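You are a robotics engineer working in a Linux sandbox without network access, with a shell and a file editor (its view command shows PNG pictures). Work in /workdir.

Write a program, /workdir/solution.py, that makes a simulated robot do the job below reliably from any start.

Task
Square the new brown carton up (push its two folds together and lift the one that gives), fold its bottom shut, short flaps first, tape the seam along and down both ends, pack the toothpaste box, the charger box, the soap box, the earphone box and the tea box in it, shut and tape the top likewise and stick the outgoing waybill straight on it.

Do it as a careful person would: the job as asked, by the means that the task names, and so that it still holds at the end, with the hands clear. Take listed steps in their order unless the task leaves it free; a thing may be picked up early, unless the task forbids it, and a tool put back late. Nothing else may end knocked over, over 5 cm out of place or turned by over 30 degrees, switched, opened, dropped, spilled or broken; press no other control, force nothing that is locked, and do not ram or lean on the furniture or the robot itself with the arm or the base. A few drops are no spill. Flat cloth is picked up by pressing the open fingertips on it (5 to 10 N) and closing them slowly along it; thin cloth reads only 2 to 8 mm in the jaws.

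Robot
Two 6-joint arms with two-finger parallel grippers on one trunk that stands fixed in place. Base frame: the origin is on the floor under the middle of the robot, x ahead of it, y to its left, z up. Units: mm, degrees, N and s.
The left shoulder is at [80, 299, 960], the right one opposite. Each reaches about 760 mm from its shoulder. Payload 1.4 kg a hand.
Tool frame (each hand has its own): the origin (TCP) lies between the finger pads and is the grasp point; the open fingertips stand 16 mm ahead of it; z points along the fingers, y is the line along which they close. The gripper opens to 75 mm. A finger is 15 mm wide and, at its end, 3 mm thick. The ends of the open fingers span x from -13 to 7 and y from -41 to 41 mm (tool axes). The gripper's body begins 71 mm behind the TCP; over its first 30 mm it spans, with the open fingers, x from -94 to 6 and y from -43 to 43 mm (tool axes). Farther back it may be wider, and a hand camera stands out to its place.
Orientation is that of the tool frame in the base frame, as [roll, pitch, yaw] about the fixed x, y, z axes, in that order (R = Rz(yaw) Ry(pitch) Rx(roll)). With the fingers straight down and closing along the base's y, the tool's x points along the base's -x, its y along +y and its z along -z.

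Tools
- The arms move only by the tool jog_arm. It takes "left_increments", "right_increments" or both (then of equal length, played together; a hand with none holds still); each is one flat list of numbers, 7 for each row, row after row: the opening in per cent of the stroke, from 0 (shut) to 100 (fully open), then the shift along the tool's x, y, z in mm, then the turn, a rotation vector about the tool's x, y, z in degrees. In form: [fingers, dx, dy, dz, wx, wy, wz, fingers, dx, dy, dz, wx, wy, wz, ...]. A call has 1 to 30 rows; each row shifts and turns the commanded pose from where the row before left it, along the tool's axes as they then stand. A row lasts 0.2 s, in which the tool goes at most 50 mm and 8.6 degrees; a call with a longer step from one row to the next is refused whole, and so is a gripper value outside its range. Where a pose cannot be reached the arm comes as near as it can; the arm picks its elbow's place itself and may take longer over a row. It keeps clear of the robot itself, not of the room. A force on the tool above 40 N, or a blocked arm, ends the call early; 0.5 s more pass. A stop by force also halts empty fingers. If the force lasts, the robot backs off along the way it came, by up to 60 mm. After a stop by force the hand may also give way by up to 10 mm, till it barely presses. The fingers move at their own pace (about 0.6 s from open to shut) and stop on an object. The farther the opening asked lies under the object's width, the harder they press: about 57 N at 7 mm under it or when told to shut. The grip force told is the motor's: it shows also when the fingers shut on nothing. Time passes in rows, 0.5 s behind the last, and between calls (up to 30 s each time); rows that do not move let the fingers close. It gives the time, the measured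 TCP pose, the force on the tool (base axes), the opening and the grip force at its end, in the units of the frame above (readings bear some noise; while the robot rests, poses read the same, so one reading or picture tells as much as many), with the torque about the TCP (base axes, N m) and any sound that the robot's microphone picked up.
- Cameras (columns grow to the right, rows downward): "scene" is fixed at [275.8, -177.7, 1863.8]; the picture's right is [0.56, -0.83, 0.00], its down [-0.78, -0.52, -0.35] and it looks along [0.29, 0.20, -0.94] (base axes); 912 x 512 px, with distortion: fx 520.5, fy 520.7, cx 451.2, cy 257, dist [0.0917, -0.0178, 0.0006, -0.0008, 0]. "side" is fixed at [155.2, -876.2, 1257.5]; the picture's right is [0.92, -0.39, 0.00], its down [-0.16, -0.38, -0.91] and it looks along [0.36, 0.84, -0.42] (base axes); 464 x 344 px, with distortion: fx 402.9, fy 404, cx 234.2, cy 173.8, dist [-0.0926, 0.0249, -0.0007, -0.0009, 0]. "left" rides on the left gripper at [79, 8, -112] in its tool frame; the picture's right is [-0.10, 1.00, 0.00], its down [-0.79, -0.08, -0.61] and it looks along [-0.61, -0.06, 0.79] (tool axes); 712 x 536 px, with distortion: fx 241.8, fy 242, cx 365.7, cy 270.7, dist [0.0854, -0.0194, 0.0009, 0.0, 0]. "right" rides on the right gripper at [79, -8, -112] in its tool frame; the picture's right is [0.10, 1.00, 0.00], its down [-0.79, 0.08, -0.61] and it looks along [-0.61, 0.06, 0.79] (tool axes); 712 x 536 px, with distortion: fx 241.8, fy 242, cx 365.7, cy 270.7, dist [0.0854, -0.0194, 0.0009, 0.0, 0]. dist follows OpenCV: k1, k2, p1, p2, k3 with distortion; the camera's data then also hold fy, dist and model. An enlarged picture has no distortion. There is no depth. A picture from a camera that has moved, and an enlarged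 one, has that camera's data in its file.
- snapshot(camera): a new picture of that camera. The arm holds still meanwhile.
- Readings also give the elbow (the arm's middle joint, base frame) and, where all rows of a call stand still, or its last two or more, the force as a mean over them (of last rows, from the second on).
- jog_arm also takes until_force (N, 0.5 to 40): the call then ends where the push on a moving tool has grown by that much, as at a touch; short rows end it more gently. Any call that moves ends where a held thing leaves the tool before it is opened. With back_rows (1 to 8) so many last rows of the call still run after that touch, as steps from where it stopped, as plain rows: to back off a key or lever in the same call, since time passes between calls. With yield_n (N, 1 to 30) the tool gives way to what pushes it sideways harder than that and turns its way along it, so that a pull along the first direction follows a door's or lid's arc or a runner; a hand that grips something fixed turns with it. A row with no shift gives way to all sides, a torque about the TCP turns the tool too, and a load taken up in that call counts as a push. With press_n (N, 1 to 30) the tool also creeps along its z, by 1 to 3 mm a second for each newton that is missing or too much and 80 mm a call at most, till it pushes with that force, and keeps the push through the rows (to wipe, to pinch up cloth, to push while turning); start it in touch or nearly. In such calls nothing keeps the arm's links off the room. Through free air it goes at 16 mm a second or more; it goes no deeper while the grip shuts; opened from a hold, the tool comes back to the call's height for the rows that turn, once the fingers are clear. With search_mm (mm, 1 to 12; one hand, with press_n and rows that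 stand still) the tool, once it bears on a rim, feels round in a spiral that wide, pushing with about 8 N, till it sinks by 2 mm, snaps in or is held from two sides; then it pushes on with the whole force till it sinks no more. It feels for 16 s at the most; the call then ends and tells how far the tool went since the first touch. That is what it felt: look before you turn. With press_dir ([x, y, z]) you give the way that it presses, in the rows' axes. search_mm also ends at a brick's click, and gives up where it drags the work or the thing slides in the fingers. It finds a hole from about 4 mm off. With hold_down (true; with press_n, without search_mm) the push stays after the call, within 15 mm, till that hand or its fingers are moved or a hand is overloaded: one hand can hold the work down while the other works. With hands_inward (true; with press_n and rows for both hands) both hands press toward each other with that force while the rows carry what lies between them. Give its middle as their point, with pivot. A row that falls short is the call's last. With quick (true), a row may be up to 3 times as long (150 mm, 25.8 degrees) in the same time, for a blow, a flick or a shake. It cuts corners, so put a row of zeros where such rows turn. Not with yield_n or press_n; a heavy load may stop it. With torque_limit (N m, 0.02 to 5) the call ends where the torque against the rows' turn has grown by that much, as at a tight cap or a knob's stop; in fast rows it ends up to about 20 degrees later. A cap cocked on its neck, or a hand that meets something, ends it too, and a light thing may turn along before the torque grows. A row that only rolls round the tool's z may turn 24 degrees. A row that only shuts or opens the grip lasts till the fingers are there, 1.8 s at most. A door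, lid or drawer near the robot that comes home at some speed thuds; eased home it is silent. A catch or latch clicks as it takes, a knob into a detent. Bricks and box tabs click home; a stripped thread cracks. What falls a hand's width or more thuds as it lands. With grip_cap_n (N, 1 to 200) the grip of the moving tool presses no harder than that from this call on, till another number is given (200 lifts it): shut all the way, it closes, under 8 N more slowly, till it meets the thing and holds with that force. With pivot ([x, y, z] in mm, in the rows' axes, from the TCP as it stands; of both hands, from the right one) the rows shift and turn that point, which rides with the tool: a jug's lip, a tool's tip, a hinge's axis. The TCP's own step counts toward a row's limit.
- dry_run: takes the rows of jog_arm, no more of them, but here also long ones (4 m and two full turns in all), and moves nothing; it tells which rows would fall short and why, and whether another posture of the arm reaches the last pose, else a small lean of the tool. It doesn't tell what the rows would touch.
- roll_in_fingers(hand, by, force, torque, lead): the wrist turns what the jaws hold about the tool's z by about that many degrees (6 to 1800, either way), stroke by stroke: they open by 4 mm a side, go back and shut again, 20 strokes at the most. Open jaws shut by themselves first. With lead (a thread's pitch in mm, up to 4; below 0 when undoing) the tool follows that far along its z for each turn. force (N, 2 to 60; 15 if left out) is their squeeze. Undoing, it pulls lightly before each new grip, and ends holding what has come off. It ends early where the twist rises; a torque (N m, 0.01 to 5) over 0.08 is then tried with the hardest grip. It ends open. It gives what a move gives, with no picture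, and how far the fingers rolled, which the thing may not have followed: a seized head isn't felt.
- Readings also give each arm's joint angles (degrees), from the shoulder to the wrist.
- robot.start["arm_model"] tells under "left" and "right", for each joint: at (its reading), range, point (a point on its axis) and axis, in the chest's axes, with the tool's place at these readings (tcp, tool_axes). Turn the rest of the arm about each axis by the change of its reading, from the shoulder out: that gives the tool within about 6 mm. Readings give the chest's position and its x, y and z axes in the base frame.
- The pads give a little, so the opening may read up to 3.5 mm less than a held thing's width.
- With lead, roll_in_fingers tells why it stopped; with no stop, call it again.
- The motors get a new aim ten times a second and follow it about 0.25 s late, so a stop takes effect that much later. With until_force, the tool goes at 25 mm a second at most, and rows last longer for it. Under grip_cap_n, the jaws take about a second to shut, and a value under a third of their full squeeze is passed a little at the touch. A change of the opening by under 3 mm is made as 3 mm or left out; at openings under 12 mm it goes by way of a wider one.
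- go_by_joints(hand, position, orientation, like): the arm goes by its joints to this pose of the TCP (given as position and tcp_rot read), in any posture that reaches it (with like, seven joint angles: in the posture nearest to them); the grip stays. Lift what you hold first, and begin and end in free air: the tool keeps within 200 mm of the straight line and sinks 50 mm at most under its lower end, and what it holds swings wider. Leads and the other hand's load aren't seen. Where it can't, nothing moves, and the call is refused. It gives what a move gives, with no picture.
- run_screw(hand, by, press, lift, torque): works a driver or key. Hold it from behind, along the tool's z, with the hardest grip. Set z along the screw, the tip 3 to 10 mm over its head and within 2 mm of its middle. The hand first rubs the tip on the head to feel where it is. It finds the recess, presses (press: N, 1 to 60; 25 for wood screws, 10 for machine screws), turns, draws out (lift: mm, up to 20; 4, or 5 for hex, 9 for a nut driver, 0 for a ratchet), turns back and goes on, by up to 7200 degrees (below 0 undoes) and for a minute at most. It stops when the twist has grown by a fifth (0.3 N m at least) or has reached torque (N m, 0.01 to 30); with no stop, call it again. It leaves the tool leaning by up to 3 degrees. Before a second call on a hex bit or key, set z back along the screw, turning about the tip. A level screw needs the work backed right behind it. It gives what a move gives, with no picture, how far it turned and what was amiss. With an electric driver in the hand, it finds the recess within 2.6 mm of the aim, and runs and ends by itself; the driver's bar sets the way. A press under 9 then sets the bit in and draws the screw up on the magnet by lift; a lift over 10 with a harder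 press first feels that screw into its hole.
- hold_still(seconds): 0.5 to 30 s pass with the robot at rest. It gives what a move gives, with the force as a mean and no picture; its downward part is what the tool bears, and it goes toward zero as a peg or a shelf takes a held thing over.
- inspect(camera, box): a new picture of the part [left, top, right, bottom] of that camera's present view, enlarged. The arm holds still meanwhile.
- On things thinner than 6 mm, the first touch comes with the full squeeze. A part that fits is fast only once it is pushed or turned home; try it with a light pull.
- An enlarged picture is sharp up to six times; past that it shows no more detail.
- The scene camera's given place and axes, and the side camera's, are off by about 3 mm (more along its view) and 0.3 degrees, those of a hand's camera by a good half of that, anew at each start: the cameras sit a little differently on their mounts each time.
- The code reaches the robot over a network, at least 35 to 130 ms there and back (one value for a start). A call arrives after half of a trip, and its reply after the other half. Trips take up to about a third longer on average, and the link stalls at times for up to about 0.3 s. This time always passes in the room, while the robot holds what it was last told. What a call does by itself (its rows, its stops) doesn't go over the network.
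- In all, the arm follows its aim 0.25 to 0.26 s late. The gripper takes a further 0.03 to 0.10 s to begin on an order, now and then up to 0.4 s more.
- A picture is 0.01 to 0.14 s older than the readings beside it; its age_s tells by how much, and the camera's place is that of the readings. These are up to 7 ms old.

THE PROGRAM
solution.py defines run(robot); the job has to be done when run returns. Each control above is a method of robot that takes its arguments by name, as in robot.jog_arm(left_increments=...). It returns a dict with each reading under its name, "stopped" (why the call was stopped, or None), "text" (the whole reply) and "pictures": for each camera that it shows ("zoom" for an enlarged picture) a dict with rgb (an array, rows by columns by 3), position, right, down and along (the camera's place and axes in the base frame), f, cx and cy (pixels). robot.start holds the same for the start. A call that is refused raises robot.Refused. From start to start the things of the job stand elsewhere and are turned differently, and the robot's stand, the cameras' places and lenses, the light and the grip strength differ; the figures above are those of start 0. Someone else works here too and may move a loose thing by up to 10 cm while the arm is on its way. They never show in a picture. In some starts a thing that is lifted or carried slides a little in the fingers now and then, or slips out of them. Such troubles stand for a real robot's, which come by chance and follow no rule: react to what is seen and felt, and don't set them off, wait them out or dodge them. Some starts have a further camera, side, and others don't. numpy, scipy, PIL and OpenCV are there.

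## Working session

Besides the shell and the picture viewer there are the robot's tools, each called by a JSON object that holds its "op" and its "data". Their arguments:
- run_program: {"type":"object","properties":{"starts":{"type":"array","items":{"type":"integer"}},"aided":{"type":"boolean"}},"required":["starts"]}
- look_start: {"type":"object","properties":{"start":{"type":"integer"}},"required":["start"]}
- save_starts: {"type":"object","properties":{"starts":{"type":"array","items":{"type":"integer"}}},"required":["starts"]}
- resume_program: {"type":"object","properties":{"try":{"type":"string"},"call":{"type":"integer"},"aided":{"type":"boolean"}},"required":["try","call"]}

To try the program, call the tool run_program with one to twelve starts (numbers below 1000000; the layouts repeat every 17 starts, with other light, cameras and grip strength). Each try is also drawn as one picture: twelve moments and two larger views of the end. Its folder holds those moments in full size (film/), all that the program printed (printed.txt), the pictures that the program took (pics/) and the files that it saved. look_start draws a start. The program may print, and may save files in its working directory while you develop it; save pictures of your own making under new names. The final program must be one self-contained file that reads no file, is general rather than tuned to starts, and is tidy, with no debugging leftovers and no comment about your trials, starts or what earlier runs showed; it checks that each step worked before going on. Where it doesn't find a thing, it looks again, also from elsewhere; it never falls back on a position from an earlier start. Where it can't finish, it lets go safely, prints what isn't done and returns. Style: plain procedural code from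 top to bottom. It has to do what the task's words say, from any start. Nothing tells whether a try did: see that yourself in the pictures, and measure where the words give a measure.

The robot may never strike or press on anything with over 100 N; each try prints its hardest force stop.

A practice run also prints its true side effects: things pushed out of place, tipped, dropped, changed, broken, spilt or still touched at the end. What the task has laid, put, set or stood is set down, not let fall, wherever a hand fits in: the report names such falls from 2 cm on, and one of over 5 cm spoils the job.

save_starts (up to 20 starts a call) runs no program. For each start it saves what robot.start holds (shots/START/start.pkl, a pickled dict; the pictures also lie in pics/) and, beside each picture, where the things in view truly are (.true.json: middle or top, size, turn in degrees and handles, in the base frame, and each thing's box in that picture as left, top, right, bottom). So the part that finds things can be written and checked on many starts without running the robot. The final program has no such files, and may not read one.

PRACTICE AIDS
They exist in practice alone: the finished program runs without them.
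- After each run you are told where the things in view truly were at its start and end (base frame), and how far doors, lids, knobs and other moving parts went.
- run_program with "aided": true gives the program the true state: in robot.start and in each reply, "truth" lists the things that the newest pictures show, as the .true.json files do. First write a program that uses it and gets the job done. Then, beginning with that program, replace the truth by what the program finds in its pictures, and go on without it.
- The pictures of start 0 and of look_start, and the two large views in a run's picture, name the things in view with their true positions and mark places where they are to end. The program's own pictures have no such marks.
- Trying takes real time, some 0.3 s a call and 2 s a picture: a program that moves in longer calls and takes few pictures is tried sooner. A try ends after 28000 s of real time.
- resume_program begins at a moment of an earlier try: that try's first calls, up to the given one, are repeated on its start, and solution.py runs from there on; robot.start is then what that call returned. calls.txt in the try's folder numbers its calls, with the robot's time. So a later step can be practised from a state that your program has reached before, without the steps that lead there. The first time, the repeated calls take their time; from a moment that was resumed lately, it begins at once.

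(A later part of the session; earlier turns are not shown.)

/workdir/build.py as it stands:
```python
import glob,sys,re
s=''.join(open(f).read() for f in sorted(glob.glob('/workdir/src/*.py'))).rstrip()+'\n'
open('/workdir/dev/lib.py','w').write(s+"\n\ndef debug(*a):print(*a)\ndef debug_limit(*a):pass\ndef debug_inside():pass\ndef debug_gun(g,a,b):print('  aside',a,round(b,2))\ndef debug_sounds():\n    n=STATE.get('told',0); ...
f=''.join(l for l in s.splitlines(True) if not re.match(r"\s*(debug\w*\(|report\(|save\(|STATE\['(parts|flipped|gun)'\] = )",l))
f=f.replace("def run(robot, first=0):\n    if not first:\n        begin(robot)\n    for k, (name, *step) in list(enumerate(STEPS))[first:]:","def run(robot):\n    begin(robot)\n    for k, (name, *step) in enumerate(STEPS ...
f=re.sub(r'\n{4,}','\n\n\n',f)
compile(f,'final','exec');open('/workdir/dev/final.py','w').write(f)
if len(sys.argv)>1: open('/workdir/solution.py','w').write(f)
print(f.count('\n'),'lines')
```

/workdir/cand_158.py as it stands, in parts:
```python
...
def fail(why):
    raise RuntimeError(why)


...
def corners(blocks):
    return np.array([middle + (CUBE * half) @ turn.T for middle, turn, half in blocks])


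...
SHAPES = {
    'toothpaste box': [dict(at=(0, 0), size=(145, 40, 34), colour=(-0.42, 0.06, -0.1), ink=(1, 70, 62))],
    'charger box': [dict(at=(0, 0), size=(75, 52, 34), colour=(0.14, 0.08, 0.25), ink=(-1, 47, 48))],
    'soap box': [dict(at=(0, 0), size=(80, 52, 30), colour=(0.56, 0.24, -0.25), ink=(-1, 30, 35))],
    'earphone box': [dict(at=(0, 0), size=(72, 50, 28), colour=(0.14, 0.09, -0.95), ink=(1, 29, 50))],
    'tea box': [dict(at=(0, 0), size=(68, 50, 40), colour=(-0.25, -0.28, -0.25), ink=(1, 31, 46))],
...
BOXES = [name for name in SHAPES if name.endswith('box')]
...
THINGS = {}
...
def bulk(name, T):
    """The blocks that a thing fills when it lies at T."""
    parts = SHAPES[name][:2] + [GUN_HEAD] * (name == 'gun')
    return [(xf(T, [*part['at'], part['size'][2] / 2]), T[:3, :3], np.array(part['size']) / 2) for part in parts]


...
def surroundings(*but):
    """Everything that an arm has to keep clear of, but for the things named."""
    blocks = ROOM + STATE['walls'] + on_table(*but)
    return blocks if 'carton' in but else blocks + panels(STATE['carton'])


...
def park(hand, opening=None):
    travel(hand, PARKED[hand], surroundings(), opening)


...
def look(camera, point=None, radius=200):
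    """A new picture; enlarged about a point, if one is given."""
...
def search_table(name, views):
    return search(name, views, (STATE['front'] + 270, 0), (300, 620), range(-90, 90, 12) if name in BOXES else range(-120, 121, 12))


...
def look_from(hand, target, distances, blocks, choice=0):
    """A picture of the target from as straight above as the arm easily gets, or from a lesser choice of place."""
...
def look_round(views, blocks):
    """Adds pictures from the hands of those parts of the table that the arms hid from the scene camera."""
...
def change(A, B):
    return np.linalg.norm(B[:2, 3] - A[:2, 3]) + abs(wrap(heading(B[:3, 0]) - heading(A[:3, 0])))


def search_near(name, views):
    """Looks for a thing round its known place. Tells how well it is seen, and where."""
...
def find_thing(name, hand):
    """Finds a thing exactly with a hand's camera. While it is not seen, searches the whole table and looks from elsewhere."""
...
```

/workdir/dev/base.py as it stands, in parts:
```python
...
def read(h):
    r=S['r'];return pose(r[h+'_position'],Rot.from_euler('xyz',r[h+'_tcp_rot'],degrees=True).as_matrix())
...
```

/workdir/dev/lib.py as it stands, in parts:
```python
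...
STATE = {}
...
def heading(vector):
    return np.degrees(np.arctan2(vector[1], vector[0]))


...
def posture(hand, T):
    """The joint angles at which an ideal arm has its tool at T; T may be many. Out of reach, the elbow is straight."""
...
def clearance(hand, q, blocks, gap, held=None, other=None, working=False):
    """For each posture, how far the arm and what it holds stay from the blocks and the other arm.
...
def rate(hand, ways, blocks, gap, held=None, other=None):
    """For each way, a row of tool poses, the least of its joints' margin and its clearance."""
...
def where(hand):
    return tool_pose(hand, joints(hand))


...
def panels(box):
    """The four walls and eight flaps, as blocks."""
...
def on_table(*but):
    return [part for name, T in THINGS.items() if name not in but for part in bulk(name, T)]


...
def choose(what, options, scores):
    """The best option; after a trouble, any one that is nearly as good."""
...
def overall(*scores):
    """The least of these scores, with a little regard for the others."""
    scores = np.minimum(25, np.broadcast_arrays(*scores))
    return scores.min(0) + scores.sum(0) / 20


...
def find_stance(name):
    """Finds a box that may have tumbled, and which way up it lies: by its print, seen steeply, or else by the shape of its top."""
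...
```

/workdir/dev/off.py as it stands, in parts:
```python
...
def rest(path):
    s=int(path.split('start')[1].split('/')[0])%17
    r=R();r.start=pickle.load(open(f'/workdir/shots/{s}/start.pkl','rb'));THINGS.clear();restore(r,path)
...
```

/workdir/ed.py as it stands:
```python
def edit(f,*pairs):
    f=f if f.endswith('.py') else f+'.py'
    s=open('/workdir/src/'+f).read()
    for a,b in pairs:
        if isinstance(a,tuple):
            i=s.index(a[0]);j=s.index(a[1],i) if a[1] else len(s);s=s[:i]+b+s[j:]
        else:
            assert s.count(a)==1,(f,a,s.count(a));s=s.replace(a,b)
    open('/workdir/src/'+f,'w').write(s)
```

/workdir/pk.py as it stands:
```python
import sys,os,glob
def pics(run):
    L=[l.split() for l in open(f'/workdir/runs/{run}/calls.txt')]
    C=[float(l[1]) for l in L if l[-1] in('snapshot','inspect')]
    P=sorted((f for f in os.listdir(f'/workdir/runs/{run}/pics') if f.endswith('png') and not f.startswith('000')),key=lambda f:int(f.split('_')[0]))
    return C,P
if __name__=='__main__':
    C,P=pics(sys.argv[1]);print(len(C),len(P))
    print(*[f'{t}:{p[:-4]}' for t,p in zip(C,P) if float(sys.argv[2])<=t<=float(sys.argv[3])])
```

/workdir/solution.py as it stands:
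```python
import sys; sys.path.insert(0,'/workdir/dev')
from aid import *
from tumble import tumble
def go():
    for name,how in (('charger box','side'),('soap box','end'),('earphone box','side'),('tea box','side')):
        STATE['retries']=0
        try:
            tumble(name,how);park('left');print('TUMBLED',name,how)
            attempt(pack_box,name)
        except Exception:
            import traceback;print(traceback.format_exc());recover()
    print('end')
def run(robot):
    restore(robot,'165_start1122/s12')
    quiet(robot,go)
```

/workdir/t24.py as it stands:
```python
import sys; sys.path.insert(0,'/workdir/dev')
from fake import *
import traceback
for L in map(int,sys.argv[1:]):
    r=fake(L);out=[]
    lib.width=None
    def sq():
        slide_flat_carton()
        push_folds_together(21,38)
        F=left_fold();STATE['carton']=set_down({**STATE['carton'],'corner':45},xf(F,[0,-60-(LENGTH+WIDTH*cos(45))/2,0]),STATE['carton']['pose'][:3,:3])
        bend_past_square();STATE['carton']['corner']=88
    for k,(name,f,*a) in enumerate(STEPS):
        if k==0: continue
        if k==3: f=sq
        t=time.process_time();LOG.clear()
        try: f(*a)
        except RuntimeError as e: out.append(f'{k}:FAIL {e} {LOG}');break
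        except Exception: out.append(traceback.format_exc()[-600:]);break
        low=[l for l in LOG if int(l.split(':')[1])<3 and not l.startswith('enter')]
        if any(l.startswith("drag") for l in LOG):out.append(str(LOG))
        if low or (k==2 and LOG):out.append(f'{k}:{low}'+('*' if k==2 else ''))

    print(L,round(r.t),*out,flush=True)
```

{"op": "resume_program", "data": {"try": "165_start1122", "call": 702, "aided": true}}

```text
start 1122: the program ran to its end; ended at 1322 s after 391 calls; force stops 0; side effects: send charger on the floor; send charger was dropped, not set down; charger box was let fall 90 cm into its place; picture: runs/168_start1122/film.png
truly, at the start (base frame, mm): new brown carton middle [505.0, 99.0, 752.0], turned -68.0 degrees; toothpaste box middle [484.0, 305.0, 767.0], turned -7.0 degrees; new brown carton inside top [463.0, 82.0, 828.0], turned -68.0 degrees; charger box middle [617.0, 342.0, 767.0], turned -9.0 degrees; soap box middle [493.0, 398.0, 765.0], turned 154.0 degrees; earphone box middle [725.0, 379.0, 764.0], turned 6.0 degrees; tea box middle [676.0, 196.0, 770.0], turned 105.0 degrees; outgoing waybill middle [545.0, -448.0, 825.0], turned -69.0 degrees; new brown carton front bottom flap middle [422.0, 66.0, 752.0], turned to 0.0 degrees (shut 90.0, open 0.0); new brown carton left bottom flap middle [413.0, 100.0, 758.0], turned to 0.0 degrees (shut 90.0, open 0.0); new brown carton back bottom flap middle [478.0, -74.0, 761.0], turned to 0.0 degrees (shut 90.0, open 0.0); new brown carton right bottom flap middle [495.0, -105.0, 754.0], turned to -0.0 degrees (shut 90.0, open 0.0); new brown carton left wall middle [492.0, 131.0, 758.0], turned to 2.0 degrees (shut 90.0, open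 0.0); door lever middle [189.0, 572.0, 1021.0], turned to -0.0 degrees (shut 0.0, open 40.0); new brown carton back wall middle [560.0, -41.0, 761.0], turned to 178.0 degrees (shut 90.0, open 0.0); new brown carton left top flap middle [571.0, 163.0, 758.0], turned to 0.0 degrees (shut 90.0, open 0.0)
truly, at the end (base frame, mm): new brown carton middle [479.0, 7.0, 802.0], turned -44.0 degrees; toothpaste box middle [475.0, -42.0, 774.0], turned -43.0 degrees; new brown carton inside top [425.0, -48.0, 758.0], turned -44.0 degrees; charger box middle [284.0, 285.0, 37.0], turned -14.0 degrees; soap box middle [493.0, 398.0, 765.0], turned 154.0 degrees; earphone box middle [725.0, 379.0, 764.0], turned 6.0 degrees; tea box middle [467.0, -41.0, 811.0], turned -43.0 degrees; outgoing waybill middle [545.0, -448.0, 825.0], turned -69.0 degrees; door lever middle [189.0, 572.0, 1021.0], turned to -0.0 degrees (shut 0.0, open 40.0); new brown carton back top flap middle [377.0, -106.0, 892.0], turned to 1.0 degrees (shut 90.0, open 0.0); blue tape gun middle [408.0, -353.0, 779.0], turned 49.0 degrees; new brown carton back wall middle [376.0, -107.0, 803.0], turned to 92.4 degrees (shut 90.0, open 0.0); new brown carton left top flap middle [347.0, 29.0, 888.0], turned to -1.5 degrees (shut 90.0, open 0.0); new brown carton right top flap middle [509.0, -128.0, 888.0], turned to -1.1 degrees (shut 90.0, open 0.0); new brown carton left wall middle [347.0, 28.0, 803.0], turned to 87.6 degrees (shut 90.0, open 0.0); new brown carton back bottom flap middle [403.0, -80.0, 752.0], turned to 89.7 degrees (shut 90.0, open 0.0)
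truly, parts that move: new brown carton front bottom flap turns from 90 (shut) to 0 (open) degrees: 0 at the start, -0.1 to 90.4 on the way, 90.1 at the end; new brown carton left bottom flap turns from 90 (shut) to 0 (open) degrees: 0 at the start, -0.7 to 150 on the way, 89.8 at the end; new brown carton back bottom flap turns from 90 (shut) to 0 (open) degrees: 0 at the start, -11.3 to 90.4 on the way, 89.7 at the end; new brown carton right bottom flap turns from 90 (shut) to 0 (open) degrees: -0 at the start, -0.2 to 149.5 on the way, 89.7 at the end; new brown carton left wall turns from 90 (shut) to 0 (open) degrees: 2 at the start, 2 to 135 on the way, 87.6 at the end; door lever turns from 0 (shut) to 40 (open) degrees: -0 at the start, -0 to -0 on the way, -0 at the end; new brown carton back wall turns from 90 (shut) to 0 (open) degrees: 178 at the start, 45 to 178 on the way, 92.4 at the end; new brown carton left top flap turns from 90 (shut) to 0 (open) degrees: 0 at the start, -1.5 to 5.3 on the way, -1.5 at the end
up 45 113.0
TUMBLED charger box side
Traceback (most recent call last):
  File "solution.py", line 8, in go
    tumble(name,how);park('left');print('TUMBLED',name,how)
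    ~~~~~~^^^^^^^^^^
  File "/workdir/dev/tumble.py", line 17, in tumble
    grip=pick('left',name,lambda:best_of('fetch a box',name,grips,[12-abs(s)/10 for s,_,r in options]))
  File "/workdir/dev/lib.py", line 1920, in pick
    find_thing(name, hand)
    ~~~~~~~~~~^^^^^^^^^^^^
  File "/workdir/dev/lib.py", line 1825, in find_thing
    fail(f'the {name} is not to be seen')
    ~~~~^^^^^^^^^^^^^^^^^^^^^^^^^^^^^^^^^
  File "/workdir/dev/lib.py", line 106, in fail
    raise RuntimeError(why)
RuntimeError: the soap box is not to be seen

Traceback (most recent call last):
  File "solution.py", line 8, in go
    tumble(name,how);park('left');print('TUMBLED',name,how)
    ~~~~~~^^^^^^^^^^
  File "/workdir/dev/tumble.py", line 17, in tumble
    grip=pick('left',name,lambda:best_of('fetch a box',name,grips,[12-abs(s)/10 for s,_,r in options]))
  File "/workdir/dev/lib.py", line 1920, in pick
    find_thing(name, hand)
    ~~~~~~~~~~^^^^^^^^^^^^
  File "/workdir/dev/lib.py", line 1825, in find_thing
    fail(f'the {name} is not to be seen')
    ~~~~^^^^^^^^^^^^^^^^^^^^^^^^^^^^^^^^^
  File "/workdir/dev/lib.py", line 106, in fail
    raise RuntimeError(why)
RuntimeError: the earphone box is not to be seen

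up 45 113.0
TUMBLED tea box side
end
 | cuts 0 retries 0 | inside ('too', [-28, -39, 18], 1, 0) ('cha', [337, -148, -717], 30, 90) ('tea', [-22, -34, 55], 1, 0)
```

```bash
cd /workdir && grep -v "^above\|^in th\|^out th\|^rest th\|  found\|alike" runs/168_start1122/log.txt | cut -c1-150
```

```text
  near charger box 0.67 [0. 0.] -1
fetch a box 12 (0, 16)
  near charger box 0.68 [-2.  2.] 1
  gap 51.4 [-2.5 -1.3 -1.4]
  near charger box 0.39 [91. 71.] -23
  near charger box 0.31 [-91. -19.] 86
  near charger box 0.46 [-14. -14.] 68
  near charger box 0.26 [-66.  64.] -18
  near charger box 0.32 [-107.  -22.] 84
  near charger box 0.45 [-12. -14.] 68
pack a box 5 (1, 11)
  near charger box 0.42 [-0. -2.] -1
  gap 53.8 [2.3 0.8 2.3]
shoved th 92.4 [439 -60 804] az 136 xz 0 Z [  1   0 100] fl [ 0 -1  1  0] [ 25 -20  33] [ 2 -4 -5] give 15 3
inside ('too', [-28, -39, 18], 1, 0) ('cha', [432, -75, 248], 45, 45)
  near soap box 0.1 [73. 17.] -30
  near soap box 0.14 [-37.  19.] 64
  near soap box 0.14 [113.  91.] -42
  near soap box 0.13 [-28.  31.] 34
  near earphone box 0.35 [ 41. -15.] 83
  near earphone box 0.37 [-10. -68.] 17
  near earphone box 0.34 [ 45. -15.] -63
  near earphone box 0.31 [ 66. -32.] 8
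  near tea box 0.63 [-2.  0.] 0
  near tea box 0.64 [ 1. -0.] 0
fetch a box 8 (0, 173)
  near tea box 0.62 [ 2. -4.] 0
  gap 50.0 [-0.9 -0.5  0.1]
put a box down 11 207
  near tea box 0.69 [1. 2.] 1
fetch a box 14 (0, 12)
  near tea box 0.64 [ 0. -2.] 1
  gap 47.9 [-0.3 -0.8 -0.7]
  near tea box 0.6 [2. 1.] -2
  near tea box 0.61 [0. 2.] 0
  near tea box 0.6 [1. 1.] 0
fetch a box 13 (0, 115)
  near tea box 0.64 [-0. -1.] 0
  gap 47.9 [ 1.4  0.5 -1.2]
put a box down 30 195
  near tea box 0.7 [-1.  5.] -1
pack a box 11 (0, 3)
  near tea box 0.54 [ 1. -0.] 0
  gap 47.9 [ 0.4 -0.9 -0.1]
inside ('too', [-28, -39, 18], 1, 0) ('cha', [337, -148, -717], 30, 90) ('tea', [-22, -34, 55], 1, 0)
```

```bash
cd /workdir && python pk.py 168_start1122 830 1000 && sed -n '/^def look_round/,/^def [a-z_]*(/p;/^def search_print/,/^def [a-z_]*(/p' src/*.py | head -70
```

```text
360 99

def search_print(name, views):
    """Where on the boxes' side of the table a box's print is seen best. Unlike its colour, that shows in a shadow too."""
    middle = pose([STATE['front'] + 270, STATE['left'] - 330, TABLE])
    return max((match_print(name, view, middle, 330, range(0, 360, 8), 2.5) for view in views), key=lambda match: match[0])


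def unknown_things(near):
def look_round(views, blocks):
    """Adds pictures from the hands of those parts of the table that the arms hid from the scene camera."""
    points = grid(shift(z=TABLE + 35), STATE['front'] + np.arange(-20, 460, 10), np.arange(-540, STATE['left'] - 30, 10))
    tried = np.zeros(points.shape[:2], bool)
    for _ in range(7):
        unseen = (np.max([unhidden(view, points) for view in views], 0) < 0.5) & ~tried
        depth = cv2.distanceTransform(np.pad(unseen, 1).astype('u1'), cv2.DIST_L2, 3)[1:-1, 1:-1]
        if depth.max() < 2.9:
            break
        target = points.reshape(-1, 3)[np.argmax(depth)]
        tried |= np.linalg.norm(points - target, axis=2) < 50
        views += look_from(HANDS[int(target[1] < 0)], target, (340, 290), blocks + [ANYTHING])


def survey():
```

View /workdir/runs/168_start1122/film.png

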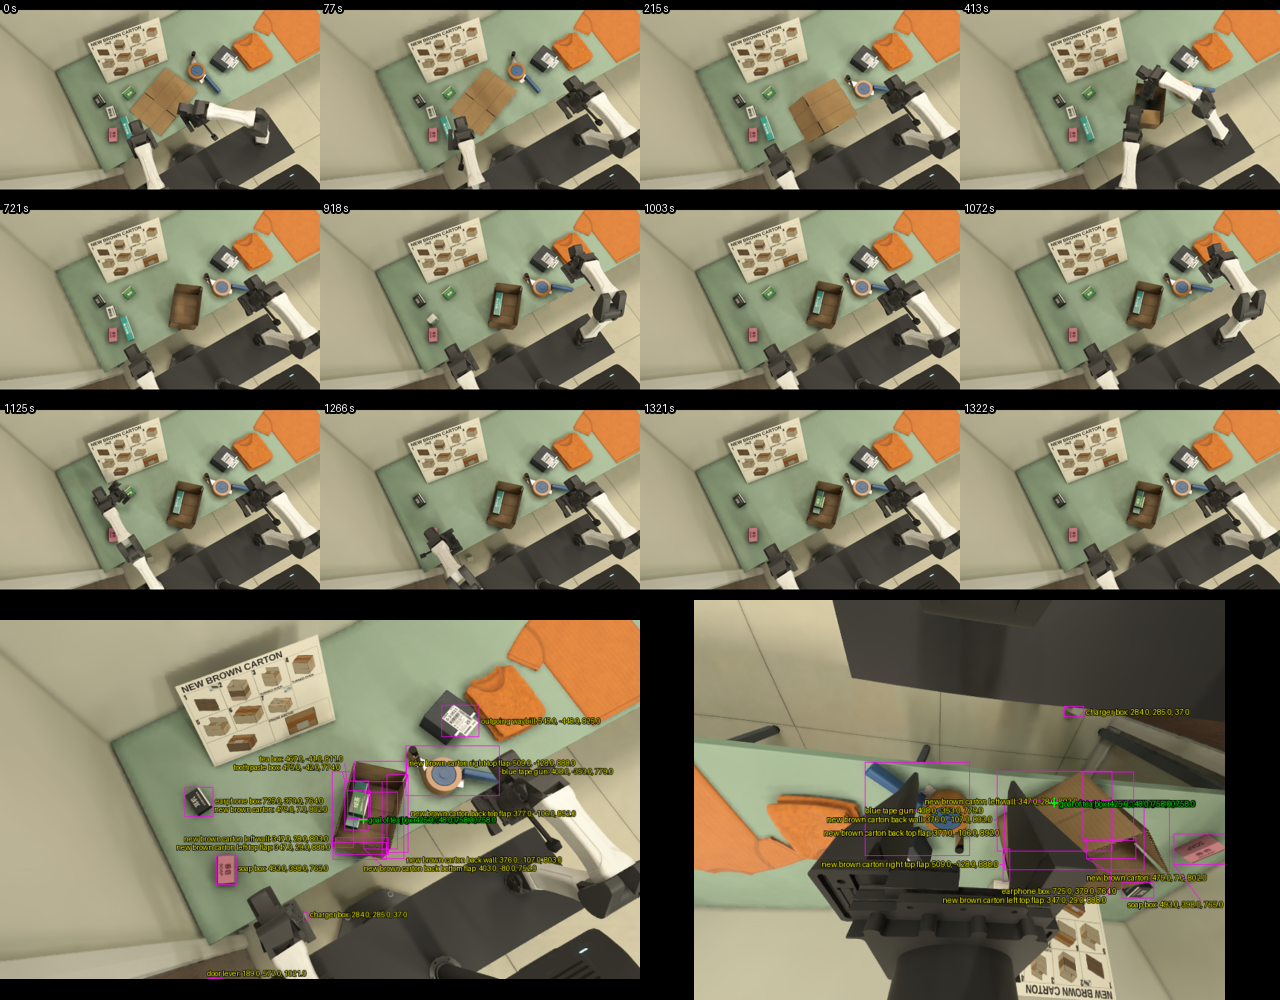

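```bash
cd /workdir && cp solution.py /tmp/tumble_test.py && cp cand_158.py solution.py && python - <<'EOF'
from ed import edit
edit('i_pick',(('def find_thing(name, hand):','def find_stance'),'''def find_thing(name, hand):
    """Finds a thing exactly with a hand's camera. While it is not seen, searches the whole table and looks from elsewhere."""
    for choice in range(4):
        middle = corners(bulk(name, THINGS[name])).mean((0, 1))
        views = look_from(hand, middle, (260, 300, 340), surroundings(), choice)
        score, T = search_near(name, views) if views else (0, None)
        sure = 0.52 if 'ink' in SHAPES[name][0] else 0.44 - 0.02 * choice
        if score > sure or score > 0.35 and change(THINGS[name], T) < 18:
            THINGS[name] = T
            return
        park(hand)
        if name in BOXES:
            with suppress(RuntimeError):
                find_stance(name)
        else:
            views.append(look('scene'))
            look_round(views, surroundings())
            THINGS[name] = search_table(name, views)[1]
    fail(f'the {name} is not to be seen')


'''))
EOF
python build.py; python - <<'EOF'
import glob,re,numpy as np,collections
S=collections.defaultdict(list)
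for f in glob.glob('/workdir/runs/165_*/log.txt')+glob.glob('/workdir/runs/157_*/log.txt'):
    if '1124' in f:continue
    for m in re.finditer(r'near (\w+) box ([\d.-]+) \[\s*([-\d.]+)\s+([-\d.]+)\] (-?\d+)',open(f).read()):
        s,x,y,a=map(float,m.groups()[1:]);S[m[1]].append((s,np.hypot(x,y)+abs(a)))
for n,v in S.items():
    v=np.array(v);print(n,len(v),np.percentile(v[:,0],[0,2,10,50]).round(2),'big change:',np.sort(v[v[:,1]>=18,0]).round(2))
EOF
cp /tmp/tumble_test.py solution.py
```

```text
2625 lines
toothpaste 109 [0.37 0.41 0.49 0.61] big change: []
charger 139 [0.12 0.53 0.63 0.66] big change: [0.35 0.66]
soap 114 [0.45 0.53 0.59 0.67] big change: [0.47 0.56 0.61 0.68]
earphone 109 [0.33 0.55 0.59 0.63] big change: [0.33 0.62 0.65]
tea 113 [0.3  0.52 0.61 0.65] big change: [0.51 0.68]
```

{"op": "resume_program", "data": {"try": "165_start1122", "call": 702, "aided": true}}

```text
start 1122: the program ran to its end; ended at 1601 s after 656 calls; force stops 3, the hardest at 47 N; side effects: none; picture: runs/169_start1122/film.png
truly, at the start (base frame, mm): new brown carton middle [505.0, 99.0, 752.0], turned -68.0 degrees; toothpaste box middle [484.0, 305.0, 767.0], turned -7.0 degrees; new brown carton inside top [463.0, 82.0, 828.0], turned -68.0 degrees; charger box middle [617.0, 342.0, 767.0], turned -9.0 degrees; soap box middle [493.0, 398.0, 765.0], turned 154.0 degrees; earphone box middle [725.0, 379.0, 764.0], turned 6.0 degrees; tea box middle [676.0, 196.0, 770.0], turned 105.0 degrees; outgoing waybill middle [545.0, -448.0, 825.0], turned -69.0 degrees; new brown carton front bottom flap middle [422.0, 66.0, 752.0], turned to 0.0 degrees (shut 90.0, open 0.0); new brown carton left bottom flap middle [413.0, 100.0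, 758.0], turned to 0.0 degrees (shut 90.0, open 0.0); new brown carton back bottom flap middle [478.0, -74.0, 761.0], turned to 0.0 degrees (shut 90.0, open 0.0); new brown carton right bottom flap middle [495.0, -105.0, 754.0], turned to -0.0 degrees (shut 90.0, open 0.0); new brown carton left wall middle [492.0, 131.0, 758.0], turned to 2.0 degrees (shut 90.0, open 0.0); door lever middle [189.0, 572.0, 1021.0], turned to -0.0 degrees (shut 0.0, open 40.0); new brown carton back wall middle [560.0, -41.0, 761.0], turned to 178.0 degrees (shut 90.0, open 0.0); new brown carton left top flap middle [571.0, 163.0, 758.0], turned to 0.0 degrees (shut 90.0, open 0.0)
truly, at the end (base frame, mm): new brown carton middle [470.0, 17.0, 802.0], turned -40.0 degrees; toothpaste box middle [470.0, -32.0, 774.0], turned -39.0 degrees; new brown carton inside top [421.0, -43.0, 758.0], turned -40.0 degrees; charger box middle [393.0, -52.0, 773.0], turned 144.0 degrees; soap box middle [458.0, -103.0, 772.0], turned -41.0 degrees; earphone box middle [453.0, -107.0, 801.0], turned -39.0 degrees; tea box middle [462.0, -34.0, 811.0], turned 141.0 degrees; outgoing waybill middle [545.0, -448.0, 825.0], turned -69.0 degrees; door lever middle [189.0, 572.0, 1021.0], turned to -0.0 degrees (shut 0.0, open 40.0); new brown carton back top flap middle [377.0, -105.0, 892.0], turned to 1.0 degrees (shut 90.0, open 0.0); blue tape gun middle [408.0, -353.0, 779.0], turned 49.0 degrees; new brown carton back wall middle [377.0, -105.0, 803.0], turned to 92.5 degrees (shut 90.0, open 0.0); new brown carton left top flap middle [337.0, 27.0, 888.0], turned to -0.5 degrees (shut 90.0, open 0.0); new brown carton right top flap middle [511.0, -116.0, 888.0], turned to -1.5 degrees (shut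 90.0, open 0.0); new brown carton left wall middle [337.0, 27.0, 803.0], turned to 87.5 degrees (shut 90.0, open 0.0); new brown carton back bottom flap middle [401.0, -76.0, 752.0], turned to 89.8 degrees (shut 90.0, open 0.0)
truly, parts that move: new brown carton front bottom flap turns from 90 (shut) to 0 (open) degrees: 0 at the start, 0 to 90.1 on the way, 90 at the end; new brown carton left bottom flap turns from 90 (shut) to 0 (open) degrees: 0 at the start, 0 to 89.8 on the way, 89.7 at the end; new brown carton back bottom flap turns from 90 (shut) to 0 (open) degrees: 0 at the start, 0 to 89.8 on the way, 89.8 at the end; new brown carton right bottom flap turns from 90 (shut) to 0 (open) degrees: -0 at the start, -0 to 89.8 on the way, 89.7 at the end; new brown carton left wall turns from 90 (shut) to 0 (open) degrees: 2 at the start, 2 to 87.5 on the way, 87.5 at the end; door lever turns from 0 (shut) to 40 (open) degrees: -0 at the start, -0 to -0 on the way, -0 at the end; new brown carton back wall turns from 90 (shut) to 0 (open) degrees: 178 at the start, 92.5 to 178 on the way, 92.5 at the end; new brown carton left top flap turns from 90 (shut) to 0 (open) degrees: 0 at the start, -0.5 to 0 on the way, -0.5 at the end
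up 45 113.0
TUMBLED charger box side
up 65 106.0
TUMBLED soap box end
up 45 113.0
TUMBLED earphone box side
up 45 113.0
TUMBLED tea box side
end
 | cuts 3 retries 4 | inside ('too', [-28, -40, 18], 1, 0) ('cha', [18, 25, 17], 4, 4) ('soa', [-64, 23, 16], -1, 180) ('ear', [-63, 29, 45], 1, 0) ('tea', [-23, -33, 55], 1, 0)
```

```bash
cd /workdir && cp cand_158.py solution.py; grep -v "^above\|^in th\|^out th\|^rest th\|  found\|alike" runs/169_start1122/log.txt | cut -c1-150
```

```text
  near charger box 0.67 [0. 0.] -1
fetch a box 12 (0, 16)
  near charger box 0.67 [-2.  2.] 1
  gap 51.2 [ 3.  -0.3  3.5]
  near charger box 0.65 [31. 28.] 11
  near charger box 0.64 [-0.  2.] -1
  near charger box 0.64 [1. 1.] 1
fetch a box 13 (0, 52)
  near charger box 0.65 [0. 0.] -1
  gap 51.2 [1.9 0.6 3.4]
put a box down 30 201
  near charger box 0.69 [-3.  6.] -1
pack a box 6 (0, 11)
  near charger box 0.67 [-1. -3.] 0
  gap 51.7 [-1.4 -0.4 -1.7]
shoved th 92.5 [423 -45 804] az 140 xz 0 Z [  0   0 100] fl [ 0 -1  1  0] [ 8 -5  6] [-6  2  0] give 16 0
inside ('too', [-28, -40, 18], 2, 0) ('cha', [18, 26, 18], 4, 4)
  near soap box 0.67 [ 1. -1.] -1
fetch a box 14 (0, 12)
  near soap box 0.64 [-1.  0.] 0
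  gap 51.4 [ 1.  -0.4  0.8]
  near soap box 0.34 [-44. -46.] 0
  print 0.57 left [376. 344. 775.]
  print 0.56 left [382. 337. 775.]
  stance [np.float64(0.72), np.float64(0.44), np.float64(0.4)] (80, 52, 30)
  near soap box 0.77 [-1. -0.] 0
  near soap box 0.75 [1. 1.] 1
pack a box 8 (1, 347)
  near soap box 0.66 [-2. -2.] 0
  gap 51.7 [ 6.3 -0.   1.7]
inside ('too', [-28, -40, 18], 1, 0) ('cha', [19, 25, 17], 4, 4) ('soa', [-63, 23, 17], 0, 180)
  near earphone box 0.62 [ 1. -1.] 0
fetch a box 8 (0, 22)
  near earphone box 0.59 [-1.  2.] 0
  gap 47.5 [-0.6 -0.5 -2.2]
  near earphone box 0.67 [-5. 68.] -58
  near earphone box 0.67 [ 3. -4.] 0
slide 68 68 [ 48. -64.]
cut short: 33 stopped in row 5 (left hand): the force on the tool passed its limit at 40 N (the readings are from after the stop); the commanded pose 
again: stopped in row 5 (left hand): the force on the tool passed its limit at 40 N (the readings are from after the stop); the commanded pose is now 
  print 0.89 scene [488. 507. 775.]
  near earphone box 0.66 [3. 1.] 2
slide 68 68 [ 46. -66.]
cut short: 38 stopped in row 1 (left hand): the force on the tool passed its limit at 46 N (the readings are from after the stop); the commanded pose 
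again: stopped in row 1 (left hand): the force on the tool passed its limit at 46 N (the readings are from after the stop); the commanded pose is now 
  print 0.89 scene [483. 507. 775.]
  near earphone box 0.66 [ 5. -2.] 0
slide 68 68 [ 44. -67.]
cut short: 35 stopped in row 1 (left hand): the force on the tool passed its limit at 47 N (the readings are from after the stop); the commanded pose 
again: stopped in row 1 (left hand): the force on the tool passed its limit at 47 N (the readings are from after the stop); the commanded pose is now 
  print 0.89 scene [478. 504. 775.]
  near earphone box 0.66 [ 5. -0.] 0
  near earphone box 0.65 [-1. -1.] 0
fetch a box 8 (1, 133)
  near earphone box 0.58 [-2.  3.] 4
  gap 50.4 [ 2.8  0.2 -1.6]
put a box down 30 221
  near earphone box 0.64 [4. 1.] 0
pack a box 8 (0, 229)
  near earphone box 0.58 [1. 0.] 0
  gap 47.0 [ 0.5 -0.9 -0.4]
again set [ 5. -3.  9.]
inside ('too', [-28, -40, 19], 1, 0) ('cha', [18, 25, 17], 4, 4) ('soa', [-64, 22, 16], -1, 180) ('ear', [-63, 27, 45], 0, 0)
  near tea box 0.64 [-2. -0.] 0
  near tea box 0.63 [1. 0.] 0
fetch a box 8 (0, 173)
  near tea box 0.64 [ 2. -5.] 0
  gap 50.1 [-1.2  1.2 -1. ]
put a box down 11 1143
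  near tea box 0.69 [-3.  0.] -1
fetch a box 14 (0, 12)
  near tea box 0.67 [-1.  0.] 2
  gap 47.9 [1.5 0.9 1.1]
  near tea box 0.65 [29. -7.] -18
  near tea box 0.65 [ 1. -1.] 0
pack a box 11 (1, 3)
  near tea box 0.61 [1. 0.] 0
  gap 47.9 [ 1.2  0.3 -0.3]
inside ('too', [-28, -40, 18], 1, 0) ('cha', [18, 25, 17], 4, 4) ('soa', [-64, 23, 16], -1, 180) ('ear', [-63, 29, 45], 1, 0) ('tea', [-23, -33, 55], 
```

```bash
cd /workdir && grep -n "rake\|stop" runs/169_start1122/trace.txt | cut -c1-170 | head -40; python - <<'EOF'
import sys;sys.path.insert(0,'dev')
from off import *
rest('165_start1122/s12')
print(STATE['left'],STATE['front']);
for w in STATE['walls']:print(w[0].round(),heading(w[1][:,0]).round(),w[2])
print({n:T[:2,3].round() for n,T in THINGS.items()})
EOF
```

```text
210:1206.4 travel<rake<slide_nearer l at [435 534 800] off [ 3 -2 -4] give 8 F [ 4 -1 -2] gap 22.5 dq [ 0 -1  1 -1  1  0]
211:1207.2 settle<rake<slide_nearer l at [433 534 802] off [ 0 -2 -2] give 9 F [ 3  1 -4] gap 22.5 dq [ 0 -1  0  0  2  0]
212:1208.0 settle<rake<slide_nearer l at [432 534 803] off [ 0 -2 -1] give 12 F [ 1 -1 -4] gap 22.5 dq [ 0 -1 -1  1  3  0]
213:1208.8 settle<rake<slide_nearer l at [431 534 803] off [-1 -2 -1] give 14 F [-1  0 -3] gap 22.5 dq [ 0 -1 -1  1  3  0]
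214:1209.5 settle<rake<slide_nearer l at [431 534 803] off [-1 -2 -1] give 16 F [-2 -5 -2] gap 22.5 dq [ 0 -1 -1  1  3  0]
215:1211.1 follow<rake<slide_nearer l at [436 534 797] off [0 0 0] give 0 F [0 0 1] gap 22.7 dq [0 0 0 0 0 0] CUT
230:1244.2 travel<rake<slide_nearer l at [437 534 800] off [ 8 -8 -4] give 12 F [ 6 -1 -5] gap 22.5 dq [ 0 -1  1 -1  2  1]
231:1245.0 settle<rake<slide_nearer l at [436 534 800] off [ 6 -7 -4] give 18 F [ 3 -2 -4] gap 22.5 dq [-1 -1  0  1  4  0]
232:1245.8 settle<rake<slide_nearer l at [435 535 801] off [ 5 -7 -3] give 27 F [ 0 -4 -4] gap 22.4 dq [-1 -1  0  0  6  0]
233:1246.6 settle<rake<slide_nearer l at [434 535 801] off [ 5 -6 -3] give 35 F [ 4 -4 -3] gap 22.3 dq [-2 -1  1 -1  7 -1]
234:1247.4 settle<rake<slide_nearer l at [433 536 803] off [ 4 -5 -1] give 41 F [ 6 -7 -5] gap 22.3 dq [-2 -1  1 -1  8 -1]
235:1249.2 follow<rake<slide_nearer l at [434 539 798] off [ 5 -2 34] give 43 F [-11 -25  17] gap 22.7 dq [-5  3 -2  4  0  0]
236:1250.0 settle<rake<slide_nearer l at [438 536 801] off [0 0 0] give 0 F [ 1 -4  1] gap 22.7 dq [0 0 0 0 0 0] CUT
254:1288.4 travel<rake<slide_nearer l at [436 534 797] off [ 6 -7 -7] give 13 F [ 6 -2 -4] gap 22.5 dq [ 0 -1  1 -2  2  0]
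255:1289.2 settle<rake<slide_nearer l at [435 535 798] off [ 5 -6 -6] give 20 F [ 5 -2 -4] gap 22.5 dq [ 0 -1  1 -2  4 -1]
256:1290.0 settle<rake<slide_nearer l at [433 535 800] off [ 3 -6 -4] give 27 F [ 4 -2 -4] gap 22.4 dq [-1 -2  1 -2  5 -1]
257:1290.7 settle<rake<slide_nearer l at [433 536 800] off [ 3 -5 -4] give 33 F [ 2 -5 -6] gap 22.3 dq [-1 -2  0 -1  7 -1]
258:1291.5 settle<rake<slide_nearer l at [433 536 800] off [ 3 -5 -4] give 39 F [ 0 -7 -6] gap 22.3 dq [-1 -2  0 -2  8 -1]
259:1293.3 follow<rake<slide_nearer l at [434 539 796] off [ 4 -2 32] give 30 F [ -8 -23  16] gap 22.7 dq [-4  2 -1  1  0  0]
260:1294.2 settle<rake<slide_nearer l at [437 536 798] off [0 0 0] give 0 F [ 0 -2  0] gap 22.7 dq [0 0 0 0 0 0] CUT
532 308
[ 500.  682. 1000.] 0.0 [750. 150. 500.]
[ 178.  532. 1021.] 0.0 [130.  60.  25.]
[925.  49. 872.] -7.0 [ 50.  207.2 170. ]
{'soap box': array([490., 395.]), 'earphone box': array([723., 370.]), 'tea box': array([672., 189.]), 'feeder': array([ 569., -440.]), 'charger box': array([616., 334.]), 'gun': array([ 340., -440.])}
```

```bash
cd /workdir && python - <<'EOF'
from ed import edit
edit('k_pack',("""def best_rake(name, side, grips):""",'''def finger_room(poses, gap, *but):
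    """How far the left hand, fingertips and all, stays from the walls and what stands on the table."""
    return clearance('left', posture('left', np.array(poses)), STATE['walls'] + on_table(*but) + panels(STATE['carton']), gap)


def best_rake(name, side, grips):'''),
("""    clear = clearance('left', posture('left', ways[:, 1]), bulk(name, T), 22)
    scores = overall(rate('left', ways, surroundings(name), 22), 4 * clear - 10)""","""    scores = overall(rate('left', ways, surroundings(name), 22), 4 * finger_room(ways[:, 1], 22) - 10)"""),
("""    press = choose('press on a box', presses, overall(fits) + 25 * (fits > 2) * [bool(reach) for reach, *_ in options] - [4 * P[2, 2] for P in presses])
""","""    hooking = np.where(np.minimum(fits, finger_room(presses, 0, name)) > 2, 25, -99) * [bool(reach) for reach, *_ in options]
    press = choose('press on a box', presses, overall(fits) + hooking - [4 * P[2, 2] for P in presses])
"""))
EOF
python build.py; (timeout 200 python t32.py | grep " 0 \[" | cut -c1-150) ; python build.py x && cp solution.py cand_170.py && wc -l solution.py && python -m pyflakes solution.py 2>&1 | head; timeout 200 python t24.py 1 | tail -5
```

```text
2630 lines
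2 char 0 [654. 466.] -21 (RAKE 63/65 tilt40 [  2. -80.]) 21 0.5s
9 toot 0 [203. 382.] -3 (drag -99/44 [30. 33.]) 7 0.7s
3 tea  0 [592.  45.] -21 (RAKE 68/68 tilt50 [-27.  36.]) 32 0.5s
16 tea  0 [674. 397.] 1 (RAKE 59/64 tilt40 [  8. -44.]) 22 0.6s
6 char 0 [647. 434.] -5 (drag 32/51 [-78. -17.]) 9 0.6s
0 earp 0 [723. 376.] -4 (RAKE 63/66 tilt40 [-41.  69.]) 21 0.6s
0 tea  0 [674. 191.] 2 (RAKE 68/68 tilt50 [-29.  35.]) 29 0.6s
10 char 0 [671. 199.] -21 (RAKE 68/68 tilt40 [-64. -48.]) 32 0.6s
10 soap 0 [714. 362.] -3 (drag 38/68 [-78. -17.]) 26 0.5s
2630 lines
2630 solution.py
python3.13: No module named pyflakes
1 1179
```

```bash
cd /workdir && grep -n "debug\|report(\|save(\|pickle\|open(\|truth" solution.py | head; python -c "import ast;ast.parse(open('solution.py').read());print('ok')"; cat t24.py | head -40; cat vf.py
```

```text
ok
import sys; sys.path.insert(0,'/workdir/dev')
from fake import *
import traceback
for L in map(int,sys.argv[1:]):
    r=fake(L);out=[]
    lib.width=None
    def sq():
        slide_flat_carton()
        push_folds_together(21,38)
        F=left_fold();STATE['carton']=set_down({**STATE['carton'],'corner':45},xf(F,[0,-60-(LENGTH+WIDTH*cos(45))/2,0]),STATE['carton']['pose'][:3,:3])
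        bend_past_square();STATE['carton']['corner']=88
    for k,(name,f,*a) in enumerate(STEPS):
        if k==0: continue
        if k==3: f=sq
        t=time.process_time();LOG.clear()
        try: f(*a)
        except RuntimeError as e: out.append(f'{k}:FAIL {e} {LOG}');break
        except Exception: out.append(traceback.format_exc()[-600:]);break
        low=[l for l in LOG if int(l.split(':')[1])<3 and not l.startswith('enter')]
        if any(l.startswith("drag") for l in LOG):out.append(str(LOG))
        if low or (k==2 and LOG):out.append(f'{k}:{low}'+('*' if k==2 else ''))

    print(L,round(r.t),*out,flush=True)
# vf.py RUN... : montage of bottom taped / packed / finished for unaided runs
import sys,json,glob,numpy as np,cv2
from PIL import Image,ImageDraw
from pk import pics
rows=[]
runs=[d.split('/')[-1] for a in sys.argv[1:] for d in sorted(glob.glob(f'/workdir/runs/{a}*'))]
for run in runs:
    C,P=pics(run);d=f'/workdir/runs/{run}/pics/'
    L=[l.split() for l in open(f'/workdir/runs/{run}/calls.txt')]
    W=[float(b[1]) for a,b in zip(L,L[1:]) if b[-1]=='hold_still' and float(b[1])-float(a[1])>9.5]
    Z=[(t,p) for t,p in zip(C,P) if 'zoom' in p and json.load(open(d+p[:-3]+'json'))['position'][2]>1500]
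    k=int(np.argmax(np.diff(W)));a,b=W[k],W[k+1]
    def orange(p):
        im=np.asarray(Image.open(d+p).convert('RGB')).astype(float)+4;h,w=im.shape[:2];im=im[h//3:2*h//3,2*w//5:3*w//5]
        return (np.log(im[...,0]/im[...,2])>1.0).mean()*((im.max(2)<70).mean()<0.02)
    cand=[(t,p) for t,p in Z if a+80<t<a+330]
    gaps=[(t,p) for (t0,_),(t,p) in zip(cand,cand[1:]) if t-t0>25]
    bottom=max(gaps or cand,key=lambda x:orange(x[1])-(x[0]-a)/1e4)
    packed=[x for x in Z if x[0]<b-10]
    dark=lambda p:(np.asarray(Image.open(d+p).convert('RGB').resize((90,50)))[8:42,25:65].max(2)<60).mean()
    packed=min(packed[-3:],key=lambda x:dark(x[1])-x[0]/1e5)
    tiles=[]
    for (t,p),f in ((bottom,0.62),(packed,0.62),(Z[-1],1)):
        im=Image.open(d+p).convert('RGB');w,h=im.size;r=h*f/2
        im=im.crop((w/2-r*1.2,h/2-r,w/2+r*1.2,h/2+r)).resize((264,220));ImageDraw.Draw(im).text((3,3),f'{run[9:]} {t:.0f}s',fill='yellow');tiles.append(np.asarray(im))
    rows.append(np.hstack(tiles))
if len(rows)%2:rows.append(np.zeros_like(rows[0]))
Image.fromarray(np.vstack([np.hstack(rows[i:i+2]) for i in range(0,len(rows),2)])).save('/workdir/view/m.png')
```

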